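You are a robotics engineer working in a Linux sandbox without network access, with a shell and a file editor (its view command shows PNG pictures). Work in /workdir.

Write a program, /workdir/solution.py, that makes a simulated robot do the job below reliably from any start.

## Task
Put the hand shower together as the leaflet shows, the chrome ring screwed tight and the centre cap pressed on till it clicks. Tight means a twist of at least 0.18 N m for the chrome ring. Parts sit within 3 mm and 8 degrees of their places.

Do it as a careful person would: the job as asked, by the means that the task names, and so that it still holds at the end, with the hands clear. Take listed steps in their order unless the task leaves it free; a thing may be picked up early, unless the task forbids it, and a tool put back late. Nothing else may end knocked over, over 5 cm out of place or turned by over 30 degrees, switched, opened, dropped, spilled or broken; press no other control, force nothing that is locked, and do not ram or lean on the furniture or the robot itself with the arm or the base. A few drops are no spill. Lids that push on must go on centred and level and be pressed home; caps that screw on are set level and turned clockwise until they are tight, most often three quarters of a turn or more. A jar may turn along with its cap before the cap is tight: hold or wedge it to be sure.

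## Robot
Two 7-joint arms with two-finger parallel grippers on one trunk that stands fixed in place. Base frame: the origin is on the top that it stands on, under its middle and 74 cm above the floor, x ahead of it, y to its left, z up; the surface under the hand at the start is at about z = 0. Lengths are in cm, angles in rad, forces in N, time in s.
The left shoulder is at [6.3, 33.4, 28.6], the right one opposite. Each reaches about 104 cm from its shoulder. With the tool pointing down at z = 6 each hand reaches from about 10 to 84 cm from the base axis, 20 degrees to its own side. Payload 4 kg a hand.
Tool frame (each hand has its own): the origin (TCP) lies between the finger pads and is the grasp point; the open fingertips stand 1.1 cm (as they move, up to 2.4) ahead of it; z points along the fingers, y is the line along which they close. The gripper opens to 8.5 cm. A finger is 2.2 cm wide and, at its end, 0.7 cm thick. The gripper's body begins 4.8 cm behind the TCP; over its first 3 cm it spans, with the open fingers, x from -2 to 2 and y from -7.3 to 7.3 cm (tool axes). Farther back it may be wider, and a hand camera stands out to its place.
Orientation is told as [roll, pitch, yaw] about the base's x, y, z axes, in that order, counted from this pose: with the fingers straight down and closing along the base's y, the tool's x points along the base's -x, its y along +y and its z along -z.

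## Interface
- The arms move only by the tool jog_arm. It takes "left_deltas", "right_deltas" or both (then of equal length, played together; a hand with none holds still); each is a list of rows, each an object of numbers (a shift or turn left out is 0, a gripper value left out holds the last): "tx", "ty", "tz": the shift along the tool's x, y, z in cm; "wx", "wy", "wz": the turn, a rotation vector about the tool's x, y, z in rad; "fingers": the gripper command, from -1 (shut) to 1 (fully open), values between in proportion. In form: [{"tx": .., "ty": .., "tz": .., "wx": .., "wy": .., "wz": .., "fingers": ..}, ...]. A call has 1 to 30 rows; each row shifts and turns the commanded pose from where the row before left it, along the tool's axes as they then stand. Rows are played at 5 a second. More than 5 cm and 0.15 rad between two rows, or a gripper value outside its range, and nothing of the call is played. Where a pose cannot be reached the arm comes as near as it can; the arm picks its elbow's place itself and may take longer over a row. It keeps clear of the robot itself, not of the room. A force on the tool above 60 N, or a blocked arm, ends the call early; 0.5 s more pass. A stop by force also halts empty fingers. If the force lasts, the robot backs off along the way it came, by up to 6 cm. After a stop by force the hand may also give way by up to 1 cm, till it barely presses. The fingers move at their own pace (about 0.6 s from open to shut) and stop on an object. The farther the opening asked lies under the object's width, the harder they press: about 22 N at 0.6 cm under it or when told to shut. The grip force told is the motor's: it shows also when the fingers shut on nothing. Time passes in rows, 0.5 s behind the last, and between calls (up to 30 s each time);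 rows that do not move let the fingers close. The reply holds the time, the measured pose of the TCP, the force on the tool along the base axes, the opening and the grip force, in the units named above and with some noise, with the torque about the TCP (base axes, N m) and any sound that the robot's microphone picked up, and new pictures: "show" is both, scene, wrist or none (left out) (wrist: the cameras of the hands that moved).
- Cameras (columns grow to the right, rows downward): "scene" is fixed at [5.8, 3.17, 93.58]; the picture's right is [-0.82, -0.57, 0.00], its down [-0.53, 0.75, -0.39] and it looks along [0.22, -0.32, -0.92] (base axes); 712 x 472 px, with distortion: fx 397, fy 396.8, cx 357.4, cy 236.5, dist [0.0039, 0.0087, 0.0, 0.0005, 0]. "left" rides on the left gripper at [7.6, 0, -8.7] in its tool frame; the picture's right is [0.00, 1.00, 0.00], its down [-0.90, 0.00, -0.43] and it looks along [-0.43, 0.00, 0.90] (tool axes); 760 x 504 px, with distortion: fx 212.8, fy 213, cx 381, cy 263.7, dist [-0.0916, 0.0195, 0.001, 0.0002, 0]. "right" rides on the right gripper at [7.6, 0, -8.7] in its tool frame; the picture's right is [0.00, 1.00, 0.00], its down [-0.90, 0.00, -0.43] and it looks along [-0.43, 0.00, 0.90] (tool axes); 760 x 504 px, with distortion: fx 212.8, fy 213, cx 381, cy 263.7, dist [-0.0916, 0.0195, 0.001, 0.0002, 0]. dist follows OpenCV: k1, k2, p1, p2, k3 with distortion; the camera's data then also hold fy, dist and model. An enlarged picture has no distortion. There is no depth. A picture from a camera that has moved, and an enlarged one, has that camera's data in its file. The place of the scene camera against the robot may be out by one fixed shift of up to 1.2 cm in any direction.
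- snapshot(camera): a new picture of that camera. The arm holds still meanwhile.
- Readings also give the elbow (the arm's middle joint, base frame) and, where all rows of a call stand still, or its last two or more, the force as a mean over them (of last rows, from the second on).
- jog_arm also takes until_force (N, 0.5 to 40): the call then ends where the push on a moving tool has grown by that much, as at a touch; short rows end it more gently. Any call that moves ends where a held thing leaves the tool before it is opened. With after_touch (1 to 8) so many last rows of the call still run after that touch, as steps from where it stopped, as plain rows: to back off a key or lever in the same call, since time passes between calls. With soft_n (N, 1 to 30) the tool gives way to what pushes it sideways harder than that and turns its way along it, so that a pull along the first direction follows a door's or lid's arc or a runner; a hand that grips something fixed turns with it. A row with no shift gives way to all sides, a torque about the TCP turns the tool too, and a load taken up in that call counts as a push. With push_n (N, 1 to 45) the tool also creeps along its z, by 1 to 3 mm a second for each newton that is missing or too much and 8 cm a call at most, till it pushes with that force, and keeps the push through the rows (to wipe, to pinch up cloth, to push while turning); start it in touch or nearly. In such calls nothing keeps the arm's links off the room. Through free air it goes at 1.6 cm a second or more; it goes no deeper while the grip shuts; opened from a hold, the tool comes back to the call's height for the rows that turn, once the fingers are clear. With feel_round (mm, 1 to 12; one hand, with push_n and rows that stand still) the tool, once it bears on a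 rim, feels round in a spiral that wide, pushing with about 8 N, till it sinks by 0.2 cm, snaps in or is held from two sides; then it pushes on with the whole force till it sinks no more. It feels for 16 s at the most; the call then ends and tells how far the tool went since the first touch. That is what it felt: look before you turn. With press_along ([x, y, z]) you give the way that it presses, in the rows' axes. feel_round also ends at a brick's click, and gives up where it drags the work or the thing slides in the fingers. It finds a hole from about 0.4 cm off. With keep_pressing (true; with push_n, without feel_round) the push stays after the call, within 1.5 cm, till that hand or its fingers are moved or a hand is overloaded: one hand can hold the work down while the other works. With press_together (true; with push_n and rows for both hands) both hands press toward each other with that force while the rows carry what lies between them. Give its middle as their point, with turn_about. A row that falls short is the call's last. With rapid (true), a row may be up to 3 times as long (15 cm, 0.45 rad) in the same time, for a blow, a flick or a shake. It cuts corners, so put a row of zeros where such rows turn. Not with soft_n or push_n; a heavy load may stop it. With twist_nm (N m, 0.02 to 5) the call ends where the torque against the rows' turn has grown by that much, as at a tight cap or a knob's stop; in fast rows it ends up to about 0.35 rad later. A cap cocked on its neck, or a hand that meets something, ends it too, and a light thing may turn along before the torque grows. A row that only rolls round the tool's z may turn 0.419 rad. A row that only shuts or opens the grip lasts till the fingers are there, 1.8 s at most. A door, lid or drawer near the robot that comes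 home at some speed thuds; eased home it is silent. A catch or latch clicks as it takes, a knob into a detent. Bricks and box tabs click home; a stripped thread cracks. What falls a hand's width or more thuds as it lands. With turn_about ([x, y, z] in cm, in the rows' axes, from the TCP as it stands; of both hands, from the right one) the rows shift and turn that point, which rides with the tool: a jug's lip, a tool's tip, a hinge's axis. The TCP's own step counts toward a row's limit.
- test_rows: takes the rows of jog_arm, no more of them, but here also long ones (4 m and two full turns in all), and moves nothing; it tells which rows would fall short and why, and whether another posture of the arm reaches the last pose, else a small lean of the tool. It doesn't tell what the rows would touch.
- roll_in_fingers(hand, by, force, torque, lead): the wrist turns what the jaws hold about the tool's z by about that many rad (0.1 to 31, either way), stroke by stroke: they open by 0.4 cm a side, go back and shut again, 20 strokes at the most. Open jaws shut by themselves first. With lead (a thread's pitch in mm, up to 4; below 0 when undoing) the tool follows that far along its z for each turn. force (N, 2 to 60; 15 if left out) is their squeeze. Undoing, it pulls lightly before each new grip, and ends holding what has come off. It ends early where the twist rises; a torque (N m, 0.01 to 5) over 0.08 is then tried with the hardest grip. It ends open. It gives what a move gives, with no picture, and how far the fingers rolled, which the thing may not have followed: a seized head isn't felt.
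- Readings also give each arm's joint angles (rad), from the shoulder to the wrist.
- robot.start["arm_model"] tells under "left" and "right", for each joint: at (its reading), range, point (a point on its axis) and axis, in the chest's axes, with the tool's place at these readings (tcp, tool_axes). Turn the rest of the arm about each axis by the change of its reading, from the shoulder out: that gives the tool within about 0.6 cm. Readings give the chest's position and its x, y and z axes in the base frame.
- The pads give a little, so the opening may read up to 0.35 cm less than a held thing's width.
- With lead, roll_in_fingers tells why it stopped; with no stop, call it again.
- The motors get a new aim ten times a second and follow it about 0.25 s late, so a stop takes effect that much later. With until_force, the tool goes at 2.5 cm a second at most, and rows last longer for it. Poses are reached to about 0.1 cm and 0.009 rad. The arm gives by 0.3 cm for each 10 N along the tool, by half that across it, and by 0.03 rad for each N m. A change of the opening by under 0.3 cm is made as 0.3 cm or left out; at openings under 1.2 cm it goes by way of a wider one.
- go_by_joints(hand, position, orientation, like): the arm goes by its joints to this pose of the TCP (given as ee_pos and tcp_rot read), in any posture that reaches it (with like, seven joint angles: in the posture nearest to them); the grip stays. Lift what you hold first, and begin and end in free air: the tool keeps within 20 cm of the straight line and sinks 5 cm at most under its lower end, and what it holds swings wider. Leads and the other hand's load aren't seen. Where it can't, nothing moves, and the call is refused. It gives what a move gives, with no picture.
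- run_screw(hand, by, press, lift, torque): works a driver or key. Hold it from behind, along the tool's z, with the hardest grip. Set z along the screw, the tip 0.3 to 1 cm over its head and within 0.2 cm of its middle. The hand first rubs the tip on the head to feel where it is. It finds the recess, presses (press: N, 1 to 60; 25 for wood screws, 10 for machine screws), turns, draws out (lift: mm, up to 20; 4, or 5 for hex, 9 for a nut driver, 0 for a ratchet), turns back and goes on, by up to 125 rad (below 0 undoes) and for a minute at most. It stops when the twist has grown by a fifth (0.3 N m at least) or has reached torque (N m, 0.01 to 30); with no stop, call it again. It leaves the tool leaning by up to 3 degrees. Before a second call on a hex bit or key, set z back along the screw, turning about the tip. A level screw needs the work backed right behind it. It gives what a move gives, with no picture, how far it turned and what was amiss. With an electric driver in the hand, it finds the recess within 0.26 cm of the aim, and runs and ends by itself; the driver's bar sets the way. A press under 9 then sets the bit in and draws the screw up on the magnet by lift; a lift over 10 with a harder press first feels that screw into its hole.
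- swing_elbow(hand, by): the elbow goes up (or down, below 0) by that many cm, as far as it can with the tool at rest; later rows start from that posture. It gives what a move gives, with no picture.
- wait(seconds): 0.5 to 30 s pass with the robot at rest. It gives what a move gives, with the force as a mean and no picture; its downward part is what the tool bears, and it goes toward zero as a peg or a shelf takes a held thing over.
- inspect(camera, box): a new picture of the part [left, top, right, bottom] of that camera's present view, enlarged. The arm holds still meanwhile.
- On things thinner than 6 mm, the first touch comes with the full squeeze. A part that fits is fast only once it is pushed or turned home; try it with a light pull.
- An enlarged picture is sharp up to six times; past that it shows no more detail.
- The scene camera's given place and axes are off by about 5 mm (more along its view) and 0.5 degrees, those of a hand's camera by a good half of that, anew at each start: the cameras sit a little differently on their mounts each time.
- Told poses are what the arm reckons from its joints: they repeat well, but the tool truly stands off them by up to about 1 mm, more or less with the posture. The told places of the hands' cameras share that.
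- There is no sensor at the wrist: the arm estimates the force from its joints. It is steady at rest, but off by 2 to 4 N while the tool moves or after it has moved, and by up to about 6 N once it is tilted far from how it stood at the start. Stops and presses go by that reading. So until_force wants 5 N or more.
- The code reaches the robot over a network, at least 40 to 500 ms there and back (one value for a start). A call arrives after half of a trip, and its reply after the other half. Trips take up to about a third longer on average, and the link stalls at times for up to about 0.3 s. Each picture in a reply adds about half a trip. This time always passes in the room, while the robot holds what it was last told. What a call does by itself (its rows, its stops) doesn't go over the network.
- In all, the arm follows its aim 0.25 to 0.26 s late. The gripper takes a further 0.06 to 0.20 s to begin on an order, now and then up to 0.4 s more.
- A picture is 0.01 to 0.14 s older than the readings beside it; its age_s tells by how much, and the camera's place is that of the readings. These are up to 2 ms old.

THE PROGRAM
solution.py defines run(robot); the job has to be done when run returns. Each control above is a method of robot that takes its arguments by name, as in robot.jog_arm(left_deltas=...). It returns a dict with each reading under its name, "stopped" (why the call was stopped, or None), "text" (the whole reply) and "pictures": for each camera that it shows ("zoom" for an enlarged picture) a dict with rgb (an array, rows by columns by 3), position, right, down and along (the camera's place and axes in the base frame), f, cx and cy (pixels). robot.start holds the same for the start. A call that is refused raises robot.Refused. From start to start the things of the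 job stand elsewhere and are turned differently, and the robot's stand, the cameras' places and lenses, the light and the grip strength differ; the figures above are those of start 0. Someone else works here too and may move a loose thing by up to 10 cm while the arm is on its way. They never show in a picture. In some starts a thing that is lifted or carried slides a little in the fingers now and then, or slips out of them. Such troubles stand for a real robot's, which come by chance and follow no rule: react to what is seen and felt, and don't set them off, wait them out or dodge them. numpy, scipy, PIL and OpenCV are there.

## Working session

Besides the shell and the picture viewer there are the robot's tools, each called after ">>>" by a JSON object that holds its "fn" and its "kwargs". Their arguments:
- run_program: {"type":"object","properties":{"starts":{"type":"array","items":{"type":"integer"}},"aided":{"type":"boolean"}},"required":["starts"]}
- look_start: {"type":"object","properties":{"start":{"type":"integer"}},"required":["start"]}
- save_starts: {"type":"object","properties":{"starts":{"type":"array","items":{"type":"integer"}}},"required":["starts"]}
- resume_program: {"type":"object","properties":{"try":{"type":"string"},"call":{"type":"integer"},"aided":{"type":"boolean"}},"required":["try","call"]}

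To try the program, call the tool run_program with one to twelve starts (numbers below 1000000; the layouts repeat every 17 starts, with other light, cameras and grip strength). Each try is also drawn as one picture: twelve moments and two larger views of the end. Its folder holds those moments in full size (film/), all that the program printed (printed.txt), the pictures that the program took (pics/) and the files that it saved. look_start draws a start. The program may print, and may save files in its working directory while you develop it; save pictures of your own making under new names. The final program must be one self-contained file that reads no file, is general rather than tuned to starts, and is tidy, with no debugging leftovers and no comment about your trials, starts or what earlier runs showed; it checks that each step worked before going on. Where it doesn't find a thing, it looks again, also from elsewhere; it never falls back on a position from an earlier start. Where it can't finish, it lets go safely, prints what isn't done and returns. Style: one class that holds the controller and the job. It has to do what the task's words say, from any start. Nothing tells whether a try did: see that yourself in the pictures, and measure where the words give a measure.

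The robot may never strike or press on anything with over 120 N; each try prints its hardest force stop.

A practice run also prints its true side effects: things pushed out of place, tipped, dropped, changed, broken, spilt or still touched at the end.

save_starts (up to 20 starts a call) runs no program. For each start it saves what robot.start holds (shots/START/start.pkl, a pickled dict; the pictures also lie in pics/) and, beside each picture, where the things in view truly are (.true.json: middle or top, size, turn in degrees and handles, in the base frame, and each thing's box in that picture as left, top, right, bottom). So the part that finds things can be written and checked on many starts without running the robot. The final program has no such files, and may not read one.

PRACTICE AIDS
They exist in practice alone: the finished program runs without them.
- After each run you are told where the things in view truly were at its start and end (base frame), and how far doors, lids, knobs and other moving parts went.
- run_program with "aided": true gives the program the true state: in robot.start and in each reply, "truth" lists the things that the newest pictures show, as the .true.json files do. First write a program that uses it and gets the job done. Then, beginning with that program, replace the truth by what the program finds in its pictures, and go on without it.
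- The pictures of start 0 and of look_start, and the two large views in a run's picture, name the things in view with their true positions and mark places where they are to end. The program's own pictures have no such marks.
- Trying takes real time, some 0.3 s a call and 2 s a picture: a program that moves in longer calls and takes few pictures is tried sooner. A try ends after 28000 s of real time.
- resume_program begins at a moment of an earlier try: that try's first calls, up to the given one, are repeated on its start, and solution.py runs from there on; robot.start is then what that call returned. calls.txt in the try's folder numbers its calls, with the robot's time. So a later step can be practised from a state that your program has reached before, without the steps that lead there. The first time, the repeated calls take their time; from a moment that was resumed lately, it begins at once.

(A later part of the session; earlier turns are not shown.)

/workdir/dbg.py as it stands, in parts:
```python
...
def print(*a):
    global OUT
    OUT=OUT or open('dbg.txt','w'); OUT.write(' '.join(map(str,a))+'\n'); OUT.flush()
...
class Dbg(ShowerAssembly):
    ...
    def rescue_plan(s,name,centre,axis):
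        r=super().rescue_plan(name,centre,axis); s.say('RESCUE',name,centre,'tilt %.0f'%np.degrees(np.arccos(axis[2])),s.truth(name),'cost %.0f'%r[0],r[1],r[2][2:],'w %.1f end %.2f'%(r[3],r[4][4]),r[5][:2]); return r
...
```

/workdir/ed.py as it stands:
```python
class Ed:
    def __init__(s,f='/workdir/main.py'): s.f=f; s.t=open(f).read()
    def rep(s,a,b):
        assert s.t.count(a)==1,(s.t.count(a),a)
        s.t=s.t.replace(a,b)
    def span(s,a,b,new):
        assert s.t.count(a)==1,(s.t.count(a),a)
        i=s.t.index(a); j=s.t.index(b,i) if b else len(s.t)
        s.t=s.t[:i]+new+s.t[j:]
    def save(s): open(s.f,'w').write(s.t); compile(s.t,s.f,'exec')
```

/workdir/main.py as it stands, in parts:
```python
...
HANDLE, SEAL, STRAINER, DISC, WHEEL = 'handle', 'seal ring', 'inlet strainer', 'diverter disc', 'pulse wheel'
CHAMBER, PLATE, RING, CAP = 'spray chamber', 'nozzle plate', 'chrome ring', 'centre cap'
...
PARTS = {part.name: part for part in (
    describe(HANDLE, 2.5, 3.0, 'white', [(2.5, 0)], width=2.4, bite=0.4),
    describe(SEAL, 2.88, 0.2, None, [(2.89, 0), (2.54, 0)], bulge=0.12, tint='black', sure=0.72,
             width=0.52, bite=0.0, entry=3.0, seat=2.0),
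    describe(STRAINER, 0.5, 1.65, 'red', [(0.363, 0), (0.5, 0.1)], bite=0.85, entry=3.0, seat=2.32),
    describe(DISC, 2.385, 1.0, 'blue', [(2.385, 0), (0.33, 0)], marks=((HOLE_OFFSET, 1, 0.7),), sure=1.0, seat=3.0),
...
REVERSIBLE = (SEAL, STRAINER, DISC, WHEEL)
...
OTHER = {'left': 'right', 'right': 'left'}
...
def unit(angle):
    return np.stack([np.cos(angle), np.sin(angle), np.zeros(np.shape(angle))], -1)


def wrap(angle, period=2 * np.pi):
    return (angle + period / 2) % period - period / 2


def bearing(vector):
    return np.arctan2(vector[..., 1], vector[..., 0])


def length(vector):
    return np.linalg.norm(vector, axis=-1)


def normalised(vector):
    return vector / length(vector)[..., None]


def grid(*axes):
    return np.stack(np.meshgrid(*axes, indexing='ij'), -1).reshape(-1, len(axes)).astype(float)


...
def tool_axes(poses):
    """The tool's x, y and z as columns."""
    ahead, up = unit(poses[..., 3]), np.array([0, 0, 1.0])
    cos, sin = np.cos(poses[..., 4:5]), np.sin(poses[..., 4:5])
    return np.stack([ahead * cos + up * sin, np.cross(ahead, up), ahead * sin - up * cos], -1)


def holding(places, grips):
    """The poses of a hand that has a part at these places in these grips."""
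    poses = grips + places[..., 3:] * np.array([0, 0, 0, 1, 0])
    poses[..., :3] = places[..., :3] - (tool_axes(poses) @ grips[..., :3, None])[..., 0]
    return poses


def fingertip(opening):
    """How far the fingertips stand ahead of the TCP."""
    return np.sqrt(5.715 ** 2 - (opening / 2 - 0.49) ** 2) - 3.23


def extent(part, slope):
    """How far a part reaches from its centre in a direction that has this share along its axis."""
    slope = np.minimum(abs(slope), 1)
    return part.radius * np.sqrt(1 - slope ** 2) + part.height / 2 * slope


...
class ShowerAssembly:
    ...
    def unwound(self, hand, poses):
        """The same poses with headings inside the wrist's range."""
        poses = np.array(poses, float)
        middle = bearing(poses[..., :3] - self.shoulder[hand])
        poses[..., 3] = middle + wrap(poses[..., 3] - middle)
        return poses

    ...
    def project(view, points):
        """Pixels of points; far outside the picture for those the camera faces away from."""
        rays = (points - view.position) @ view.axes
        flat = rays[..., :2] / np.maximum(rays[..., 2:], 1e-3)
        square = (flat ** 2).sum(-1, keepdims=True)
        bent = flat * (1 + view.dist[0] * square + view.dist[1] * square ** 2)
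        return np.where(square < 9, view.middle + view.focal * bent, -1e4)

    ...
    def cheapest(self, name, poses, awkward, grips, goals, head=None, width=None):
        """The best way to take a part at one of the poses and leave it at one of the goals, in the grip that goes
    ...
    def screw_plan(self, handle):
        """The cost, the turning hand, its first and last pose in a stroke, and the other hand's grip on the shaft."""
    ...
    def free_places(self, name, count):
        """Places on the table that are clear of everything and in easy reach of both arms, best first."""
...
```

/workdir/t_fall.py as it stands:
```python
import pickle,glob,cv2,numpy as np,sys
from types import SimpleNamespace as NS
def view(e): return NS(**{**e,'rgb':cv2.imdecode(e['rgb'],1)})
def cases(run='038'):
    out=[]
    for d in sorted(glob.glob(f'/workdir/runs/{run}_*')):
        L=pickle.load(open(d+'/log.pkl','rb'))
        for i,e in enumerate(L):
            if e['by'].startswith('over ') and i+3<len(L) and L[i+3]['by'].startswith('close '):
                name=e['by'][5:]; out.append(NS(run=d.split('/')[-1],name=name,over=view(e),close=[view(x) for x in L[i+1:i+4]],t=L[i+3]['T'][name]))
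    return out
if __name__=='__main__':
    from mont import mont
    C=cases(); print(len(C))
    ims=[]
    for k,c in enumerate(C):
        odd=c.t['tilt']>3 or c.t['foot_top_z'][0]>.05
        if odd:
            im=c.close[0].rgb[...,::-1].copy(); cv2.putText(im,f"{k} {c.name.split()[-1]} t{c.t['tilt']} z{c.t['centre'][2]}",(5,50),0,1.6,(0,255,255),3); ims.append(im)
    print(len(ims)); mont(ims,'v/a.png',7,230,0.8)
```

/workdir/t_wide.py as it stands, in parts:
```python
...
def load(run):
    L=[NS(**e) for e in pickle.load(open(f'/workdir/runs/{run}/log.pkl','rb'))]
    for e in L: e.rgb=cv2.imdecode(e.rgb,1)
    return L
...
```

View /workdir/v/a.png

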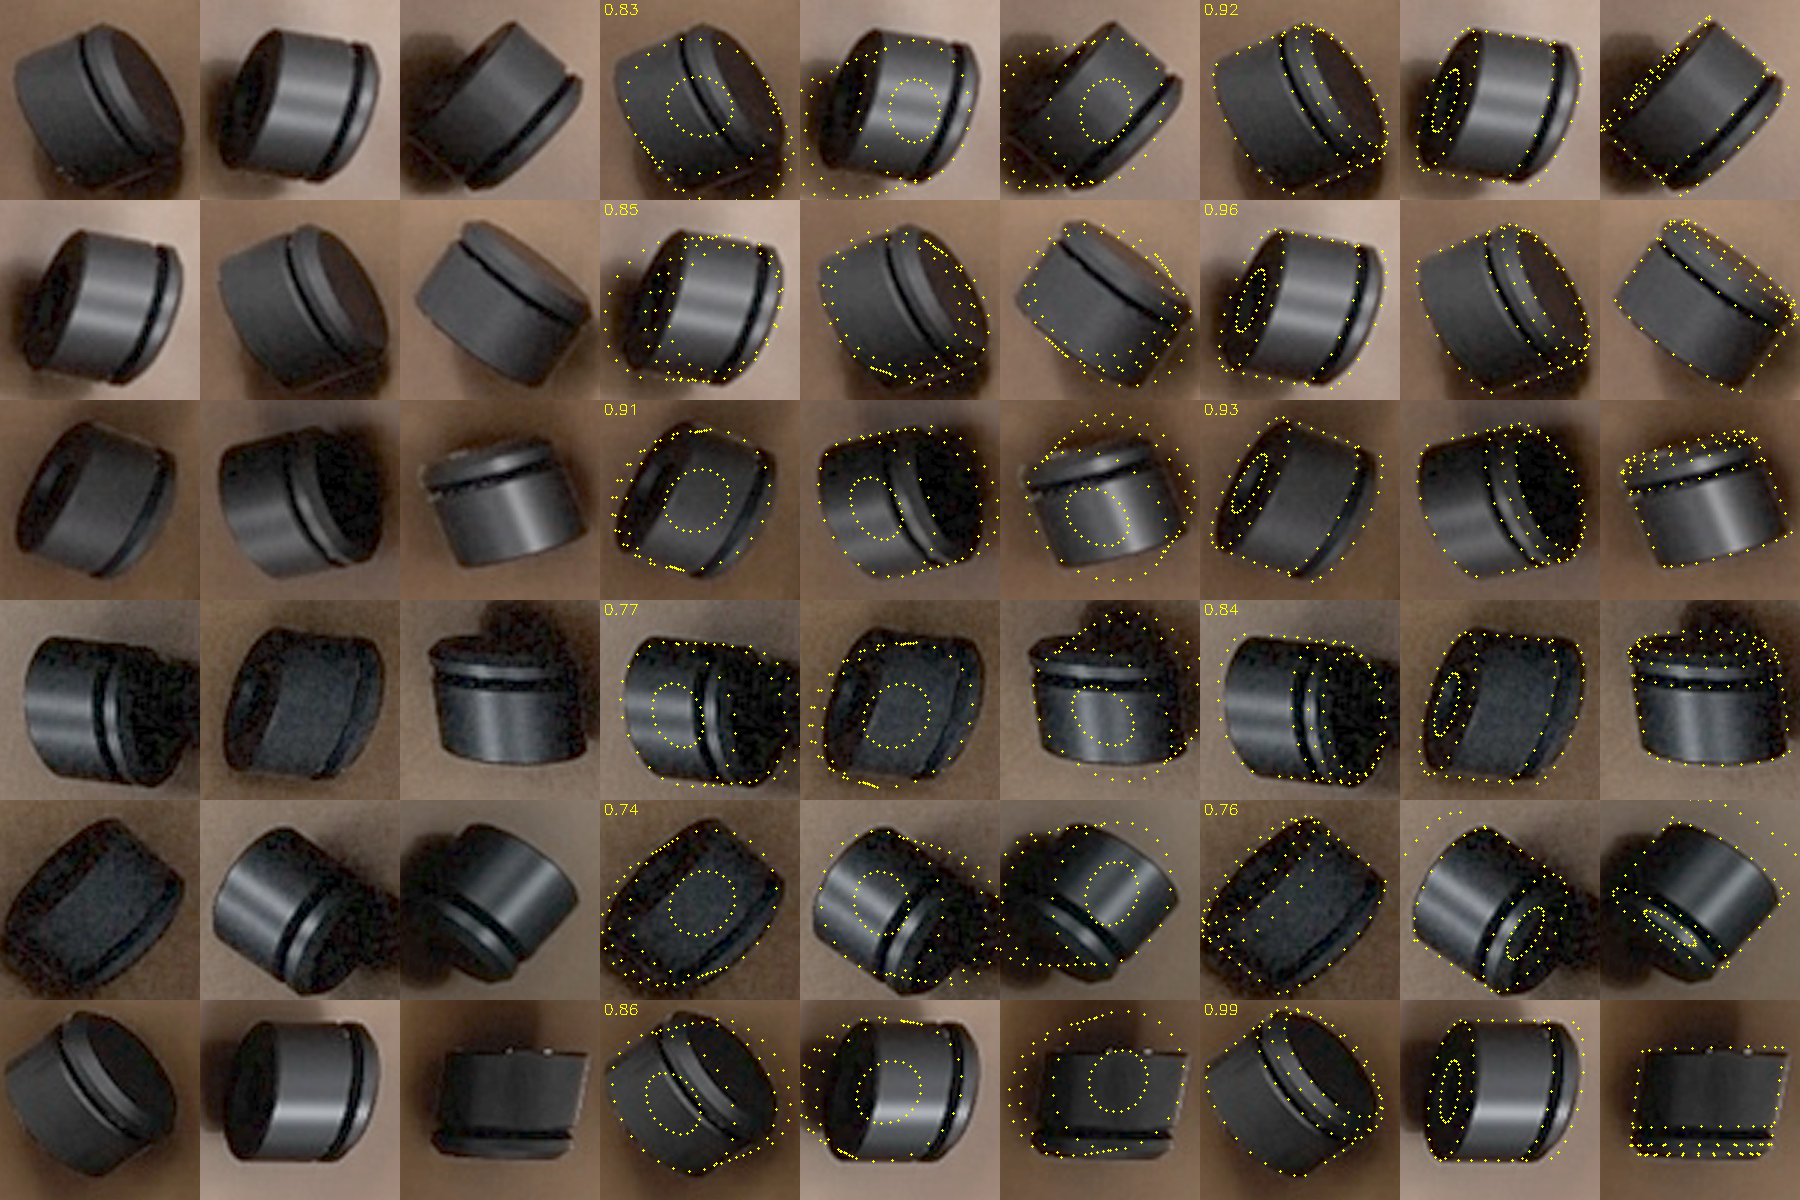

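```bash
cd /workdir && cat > e2.py <<'EOF'
from ed import Ed
e=Ed()
e.span("            best = poses[np.argsort(-score)[:150]]","        return score.max(), best",'''            ranked = poses[np.argsort(-score)]
            ways = np.rint(1.4 * ranked[:, 3:]) @ [9, 3, 1]  # the best of every way of lying stay in the race
            best = np.vstack([ranked[:50], *(ranked[ways == way][:5] for way in np.unique(ways))])
            change = self.random.standard_t(2, (10 * len(best), 6)) * 0.6 * blur * cell / np.repeat([1, part.radius], 3)
            poses = np.vstack([best, best * [1, 1, 1, -1, -1, -1], np.tile(best, (10, 1)) + change])
''')
e.save()
EOF
python3 e2.py; time python3 t_all.py 0 centre; time python3 t_space.py pos | grep -o "[0-9]* [a-z]* t[0-9]* f[-0-9.]* e[0-9.]* [-0-9]* sc [0-9.]* [FLAT]* *[BAD]*" | awk '{printf "%s | ", $0} NR%4==0{print ""}' | tr -s ' '
```

```text
centre 28 0
 true: 0.69 628:62 t86 e0.1 d-3 b-54 | 0.74 456:59 t86 e0.2 d7 b-126 | 0.76 356:59 t86 e0.1 d3 b54 | 0.76 402:59 t86 e0.1 d6 b53 | 0.77 364:59 t86 e0.1 d-4 b56 | 0.77 417:59 t86 e0.1 d6 b54 | 0.77 428:59 t86 e0.1 d3 b57 | 0.77 477:59 t86 e0.2 d0 b52 | 0.79 383:59 t86 e0.2 d-1 b55 | 0.8 326:59 t86 e0.2 d6 b51 | 0.82 434:59 t86 e0.2 d-0 b52 | 0.84 344:59 t86 e0.1 d-3 b55 | 0.91 0:49 t86 e0.1 d-0 b-70 | 0.92 1:49 t86 e0.1 d-1 b-72 | 0.92 4:49 t86 e0.1 d-1 b-72 | 0.92 7:49 t86 e0.1 d-2 b71 | 0.96 3:49 t86 e0.1 d-0 b-71 | 0.97 511:60 t86 e0.1 d-3 b52 | 0.98 626:62 t180 e0.1 d-2 b10 | 0.99 5:49 t86 e0.2 d2 b-46 | 0.99 632:62 t86 e0.1 d-3 b-149 | 1.0 2:49 t86 e0.1 d1 b-71 | 1.07 633:62 t0 e0.1 d2 b123 | 1.08 510:60 t180 e0.2 d-2 b61 | 1.08 627:62 t180 e0.1 d-2 b-82 | 1.1 6:49 t180 e0.2 d-4 b169 | 1.17 512:60 t0 e0.1 d4 b-94 | 1.21 8:49 t0 e0.1 d4 b-72
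 junk: 
2 centre t86 f-0.4 e0.15 -1 sc 0.98 FLAT | 19 centre t0 f3.0 e0.07 1 sc 1.18 | 26 centre t0 f0.0 e0.23 2 sc 1.28 FLAT | 37 centre t180 f0.0 e0.07 -6 sc 1.31 | 
47 centre t180 f0.0 e0.13 -6 sc 1.28 | 8 chrome t11 f0.2 e0.09 -3 sc 1.04 | 20 chrome t0 f0.0 e0.10 4 sc 1.18 FLAT | 25 chrome t27 f-0.4 e0.22 -1 sc 1.18 | 
35 chrome t174 f-0.1 e0.08 0 sc 1.00 | 48 chrome t0 f0.0 e0.13 2 sc 1.16 FLAT | 3 diverter t0 f1.1 e0.11 2 sc 1.46 | 9 diverter t0 f0.0 e0.09 1 sc 1.32 FLAT | 
22 diverter t0 f0.0 e0.05 3 sc 1.41 FLAT | 31 diverter t180 f0.0 e0.11 0 sc 1.37 FLAT | 38 diverter t180 f0.0 e0.14 1 sc 1.36 FLAT | 50 diverter t7 f-0.1 e0.05 1 sc 1.24 FLAT | 
4 inlet t90 f-0.2 e0.24 -3 sc 1.11 | 10 inlet t0 f3.0 e0.08 2 sc 1.07 | 27 inlet t90 f-0.1 e0.23 -6 sc 1.02 | 32 inlet t90 f-0.2 e0.29 -1 sc 1.08 | 
36 inlet t90 f-0.1 e0.08 -3 sc 0.98 | 46 inlet t90 f-0.2 e0.22 -3 sc 1.07 | 6 nozzle t0 f0.0 e0.19 1 sc 1.41 FLAT | 13 nozzle t60 f2.5 e4.63 85 sc 0.49 BAD | 
15 nozzle t6 f0.0 e0.10 0 sc 1.41 FLAT | 18 nozzle t0 f0.0 e0.18 2 sc 1.49 FLAT | 30 nozzle t6 f0.0 e0.06 0 sc 1.47 FLAT | 34 nozzle t0 f0.0 e0.18 2 sc 1.51 FLAT | 
44 nozzle t18 f0.0 e0.06 -0 sc 1.56 FLAT | 11 pulse t0 f0.0 e0.20 9 sc 0.50 FLAT | 16 pulse t90 f-0.5 e0.34 -2 sc 0.29 | 23 pulse t0 f0.0 e0.18 4 sc 0.55 FLAT | 
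28 pulse t0 f0.0 e0.24 6 sc 0.55 FLAT | 39 pulse t21 f0.2 e0.18 1 sc 0.52 | 45 pulse t0 f0.0 e0.16 4 sc 0.52 FLAT | 0 seal t41 f-0.8 e0.14 -2 sc 1.19 | 
5 seal t12 f-0.1 e0.25 1 sc 1.38 FLAT | 12 seal t46 f-0.8 e0.18 -4 sc 1.07 | 14 seal t35 f-0.6 e0.14 -3 sc 1.12 | 17 seal t0 f0.0 e0.20 2 sc 1.42 FLAT | 
24 seal t19 f0.1 e0.15 -1 sc 1.31 FLAT | 29 seal t44 f-0.1 e0.11 -1 sc 1.12 | 33 seal t52 f-0.8 e0.13 -2 sc 0.78 | 41 seal t43 f-0.6 e0.14 -2 sc 1.12 | 
43 seal t20 f-0.2 e0.21 -2 sc 1.40 FLAT | 1 spray t180 f0.0 e0.18 -3 sc 1.14 | 7 spray t180 f0.0 e0.23 -1 sc 1.16 | 21 spray t0 f1.1 e0.10 1 sc 1.33 | 
40 spray t180 f0.0 e0.06 -2 sc 1.22 | 42 spray t53 f3.0 e0.11 1 sc 1.18 | 49 spray t0 f0.0 e0.07 0 sc 1.30 FLAT | 
real	1m24.583s
user	2m14.686s
sys	0m10.897s

real	1m33.121s
user	2m39.983s
sys	0m10.090s
```

```bash
cd /workdir && cat > e2.py <<'EOF'
from ed import Ed
e=Ed()
e.rep("        outward = (pixels - self.project(view, centre)) @ [1, 1j] * np.where(radius > outline - 0.12, 1, -1)[:, 0]\n",
"        outer = radius[:, 0] > (part.hollow or min(part.rims)[0])\n        outward = (pixels - self.project(view, centre)) @ [1, 1j] * np.where(outer, 1, -1)\n")
e.span("    def rescue_plan(","    def screw_plan(",'''    def rescue_plan(self, name, centre, axis):
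        """The cost, hand, pose, opening, grip and goal of the best way to take a part that lies askew and lay it on
        the table. It is best taken across a level diameter, a seal ring that does not stand on edge by its wall.
        The change of lean between taking and leaving turns its top up, or as far that way as the hand can lean.
        A small part has to stick out of the fingers far enough to be stood on the table, or it falls over."""
        part, by_wall, small = PARTS[name], name == SEAL and axis[2] > 0.35, PARTS[name].radius < 1
        heading, lean, side, ahead, sign = grid(
            bearing(axis) + np.arange(24) * np.pi / 12, np.arange(-4, 6) * 0.15, (-2.7, 2.7) if by_wall else [0],
            (-0.9, -0.5, 0, 0.5) if small else [0], (1, -1) if name in REVERSIBLE and not by_wall else [1]).T
        closing, axis = unit(heading + np.pi / 2), sign[:, None] * axis
        share = (closing * axis).sum(1)
        along = abs(share).clip(0, 1) * (not by_wall)
        widths = np.sqrt(1 - along ** 2) * (2 * part.radius if name == SEAL and not by_wall else part.width)
        widths += along * part.height
        spots = centre + side[:, None] * normalised(closing - 0.999 * share[:, None] * axis)
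        poses = np.column_stack([spots, heading, lean])
        axes, tip = tool_axes(poses), fingertip(widths)
        ahead = ahead if small else -np.clip(1.8 * np.sin(lean), -0.7, 0.7)
        lowest = np.maximum(spots[:, 2] - 0.5, 0.03) + 1.1 * abs(np.sin(lean))
        depth = (lowest - spots[:, 2] + ahead * np.sin(lean)) / -np.cos(lean)
        poses[:, :3] -= ahead[:, None] * axes[..., 0] + (tip - depth)[:, None] * axes[..., 2]
        line = (spots - poses[:, :3])[:, None] + np.linspace(-0.4, 0.4, 9)[:, None] * part.height * axis[:, None]
        line = line @ axes
        touched = ((abs(line[..., 0]) < 1.05) & (line[..., 2] < tip[:, None] - 0.08)).mean(1)

        tilt = (wrap(np.arctan2((unit(heading) * axis).sum(1), axis[:, 2]) - 1) + 1) * (along < 0.7) * (not by_wall)
        ends = np.column_stack([np.zeros((len(lean), 4)), np.clip(lean + tilt, -0.6, 1.2 if small else 1.4)])
        up = tool_axes(ends)[:, 2]
        was_up = (axes @ up[..., None])[..., 0]
        level = (was_up * axis).sum(1).clip(-1, 1)
        under = extent(part, level) - ((centre - poses[:, :3]) * was_up).sum(1)
        heights = np.max([under, 10 * ends[:, 4] - 9.6, 1.1 * abs(up[:, 0]) + tip * abs(up[:, 2])], 0)
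        ends[:, :3] = (part.height - heights - 0.2)[:, None] * up

        awkward = 2 * (spots[:, 2].max() - spots[:, 2]) + 150 * along * np.sqrt(1 - along ** 2)
        awkward += 40 * np.maximum(np.arccos(level) - 0.1, 0) * (not by_wall) + 12 * lean ** 2 + 4 * ends[:, 4] ** 2
        awkward += small * (25 * (heights - under) + 100 * np.maximum(0.5 - touched, 0))
        awkward += 3 * self.random.random(len(lean))
        goals = self.free_places(name, 12)
        cost, hand, index, goal = self.cheapest(name, poses, awkward, ends, goals, width=widths.max())
        return cost - awkward[index], hand, self.unwound(hand, poses[index]), widths[index], ends[index], goal

''')
e.rep('''        """Takes the hand to the goal. An idle other arm steps out of that way and off the poses `then`."""
        other = OTHER[hand]
        if not self.held[other]:''','''        """Takes the hand to the goal. The other arm, unless it holds something down, steps out of that way and
        off the poses `then`."""
        other = OTHER[hand]
        if not self.held[other] or self.held[other].name not in self.place:''')
e.rep("        cost += 0.05 * (far - height) + 0.2","        cost += 0.05 * far + (0.5 if self.held[hand] else -0.05) * height\n        cost += 0.2")
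e.rep('''            if axis[2] > 0 and part.radius * length(axis[:2]) < 0.25:
''','''            if abs(axis[2]) < 0.22 and abs(centre[2] - part.radius) < 0.25:
                axis = unit(bearing(axis))
            if axis[2] > 0 and part.radius * length(axis[:2]) < (0.45 if part.vanes else 0.25):
''')
e.save()
EOF
python3 e2.py; cat > t_tmp.py <<'EOF'
import pickle,sys,time
from dbg import *
M=pickle.load(open('runs/042_start62/mishap2.pkl','rb'))
s=ShowerAssembly.__new__(ShowerAssembly); vars(s).update(M)
for name,c,ax in ((STRAINER,(40,0,.5),(1,0,0)),(STRAINER,(40,0,.56),(0,1,0)),(STRAINER,(70,-10,.5),(.7,.7,0)),(CAP,(40,0,.7),(1,0,0)),(CAP,(40,0,.7),(-1,0,0)),(CAP,(40,0,.7),(0,1,0)),(CAP,(40,0,.65),(0,0.01,-1)),(PLATE,(40,0,.25),(0,0.01,-1)),(CHAMBER,(40,0,.65),(0,0.01,-1)),(RING,(40,0,1.85),(0,0.01,-1)),(RING,(40,0,2.88),(0,1,0)),(DISC,(40,0,2.4),(0,1,0)),(WHEEL,(40,0,1.4),(0,1,0)),(SEAL,(40,0,2.9),(0,1,0)),(SEAL,(40,0,2),(0,.7,.7))):
    P=dict(s.place); s.place.pop(name,None); t=time.time(); c=np.array(c,float); ax=normalised(np.array(ax,float))
    cost,hand,pose,w,end,goal=s.rescue_plan(name,c,ax); s.place=P
    loc=(c-pose[:3])@tool_axes(pose); ep=holding(goal,end); E=tool_axes(ep); a2=E@(ax@tool_axes(pose)); c2=ep[:3]+E@loc
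    __import__('builtins').print(name[:6],'cost %.0f'%cost,hand,pose[2:],'w %.1f'%w,'local',loc,'end lean %.2f z %.2f'%(end[4],ep[2]),'tilt %.0f'%np.degrees(np.arccos(a2[2])),'drop %.2f'%(c2[2]-extent(PARTS[name],a2[2])-.2),'%.1fs'%(time.time()-t))
EOF
python3 t_tmp.py
```

```text
inlet  cost 21 left [2.7 0.  0.6] w 1.0 local [-0.5   0.    2.33] end lean -0.60 z 2.87 tilt 159 drop 0.08 0.5s
inlet  cost 21 left [2.63 1.57 0.75] w 1.0 local [-0.5  -0.    2.36] end lean -0.60 z 2.87 tilt 167 drop 0.09 0.5s
inlet  cost 580 right [2.65 1.05 0.15] w 1.4 local [0.5  0.   2.25] end lean -0.60 z 3.26 tilt 131 drop 0.00 0.5s
centre cost 15 left [ 2.89 -3.14  0.3 ] w 1.6 local [0.   0.   2.29] end lean -0.60 z 3.05 tilt 38 drop 0.00 0.4s
centre cost 17 left [ 2.87 -0.    0.6 ] w 1.6 local [-0.5   0.    2.28] end lean -0.60 z 2.87 tilt 21 drop 0.22 0.4s
centre cost 18 left [ 2.87 -1.57  0.6 ] w 1.6 local [-0.5  -0.    2.28] end lean -0.60 z 2.87 tilt 21 drop 0.22 0.4s
centre cost 11 right [ 2.76 -0.79 -0.15] w 1.6 local [-0.9   0.    2.27] end lean 1.20 z 2.77 tilt 103 drop -0.00 0.4s
nozzle cost 3 left [ 2.44 -2.36 -0.6 ] w 4.7 local [0.7  0.   2.18] end lean 1.40 z 4.60 tilt 66 drop 2.45 0.3s
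spray  cost 20 right [ 2.55  2.62 -0.6 ] w 4.8 local [0.7  0.   1.83] end lean 1.40 z 4.60 tilt 65 drop 2.34 0.3s
chrome cost 6 left [ 3.59 -1.31 -0.6 ] w 5.8 local [0.7  0.   1.63] end lean 1.40 z 4.60 tilt 66 drop 1.43 0.3s
chrome cost 3 left [ 4.58  1.57 -0.3 ] w 5.8 local [0.53 0.   1.61] end lean 1.27 z 3.31 tilt 0 drop 1.29 0.4s
divert cost 5 left [ 4.31 -1.57 -0.6 ] w 4.8 local [ 0.7  -0.    1.83] end lean 0.97 z 2.33 tilt 180 drop 1.17 0.4s
pulse  cost 10 left [ 3.51 -1.57 -0.6 ] w 2.9 local [ 0.7  -0.    2.08] end lean 0.97 z 2.47 tilt 180 drop 1.22 0.4s
seal r cost 3 left [ 4.64 -1.57 -0.6 ] w 5.8 local [0.7  0.   1.63] end lean 0.97 z 2.22 tilt 180 drop 1.57 0.4s
seal r cost 1 left [ 5.89 -0.    0.  ] w 0.5 local [-0.   -1.91  3.89] end lean 0.00 z 6.19 tilt 45 drop 0.00 0.4s
```

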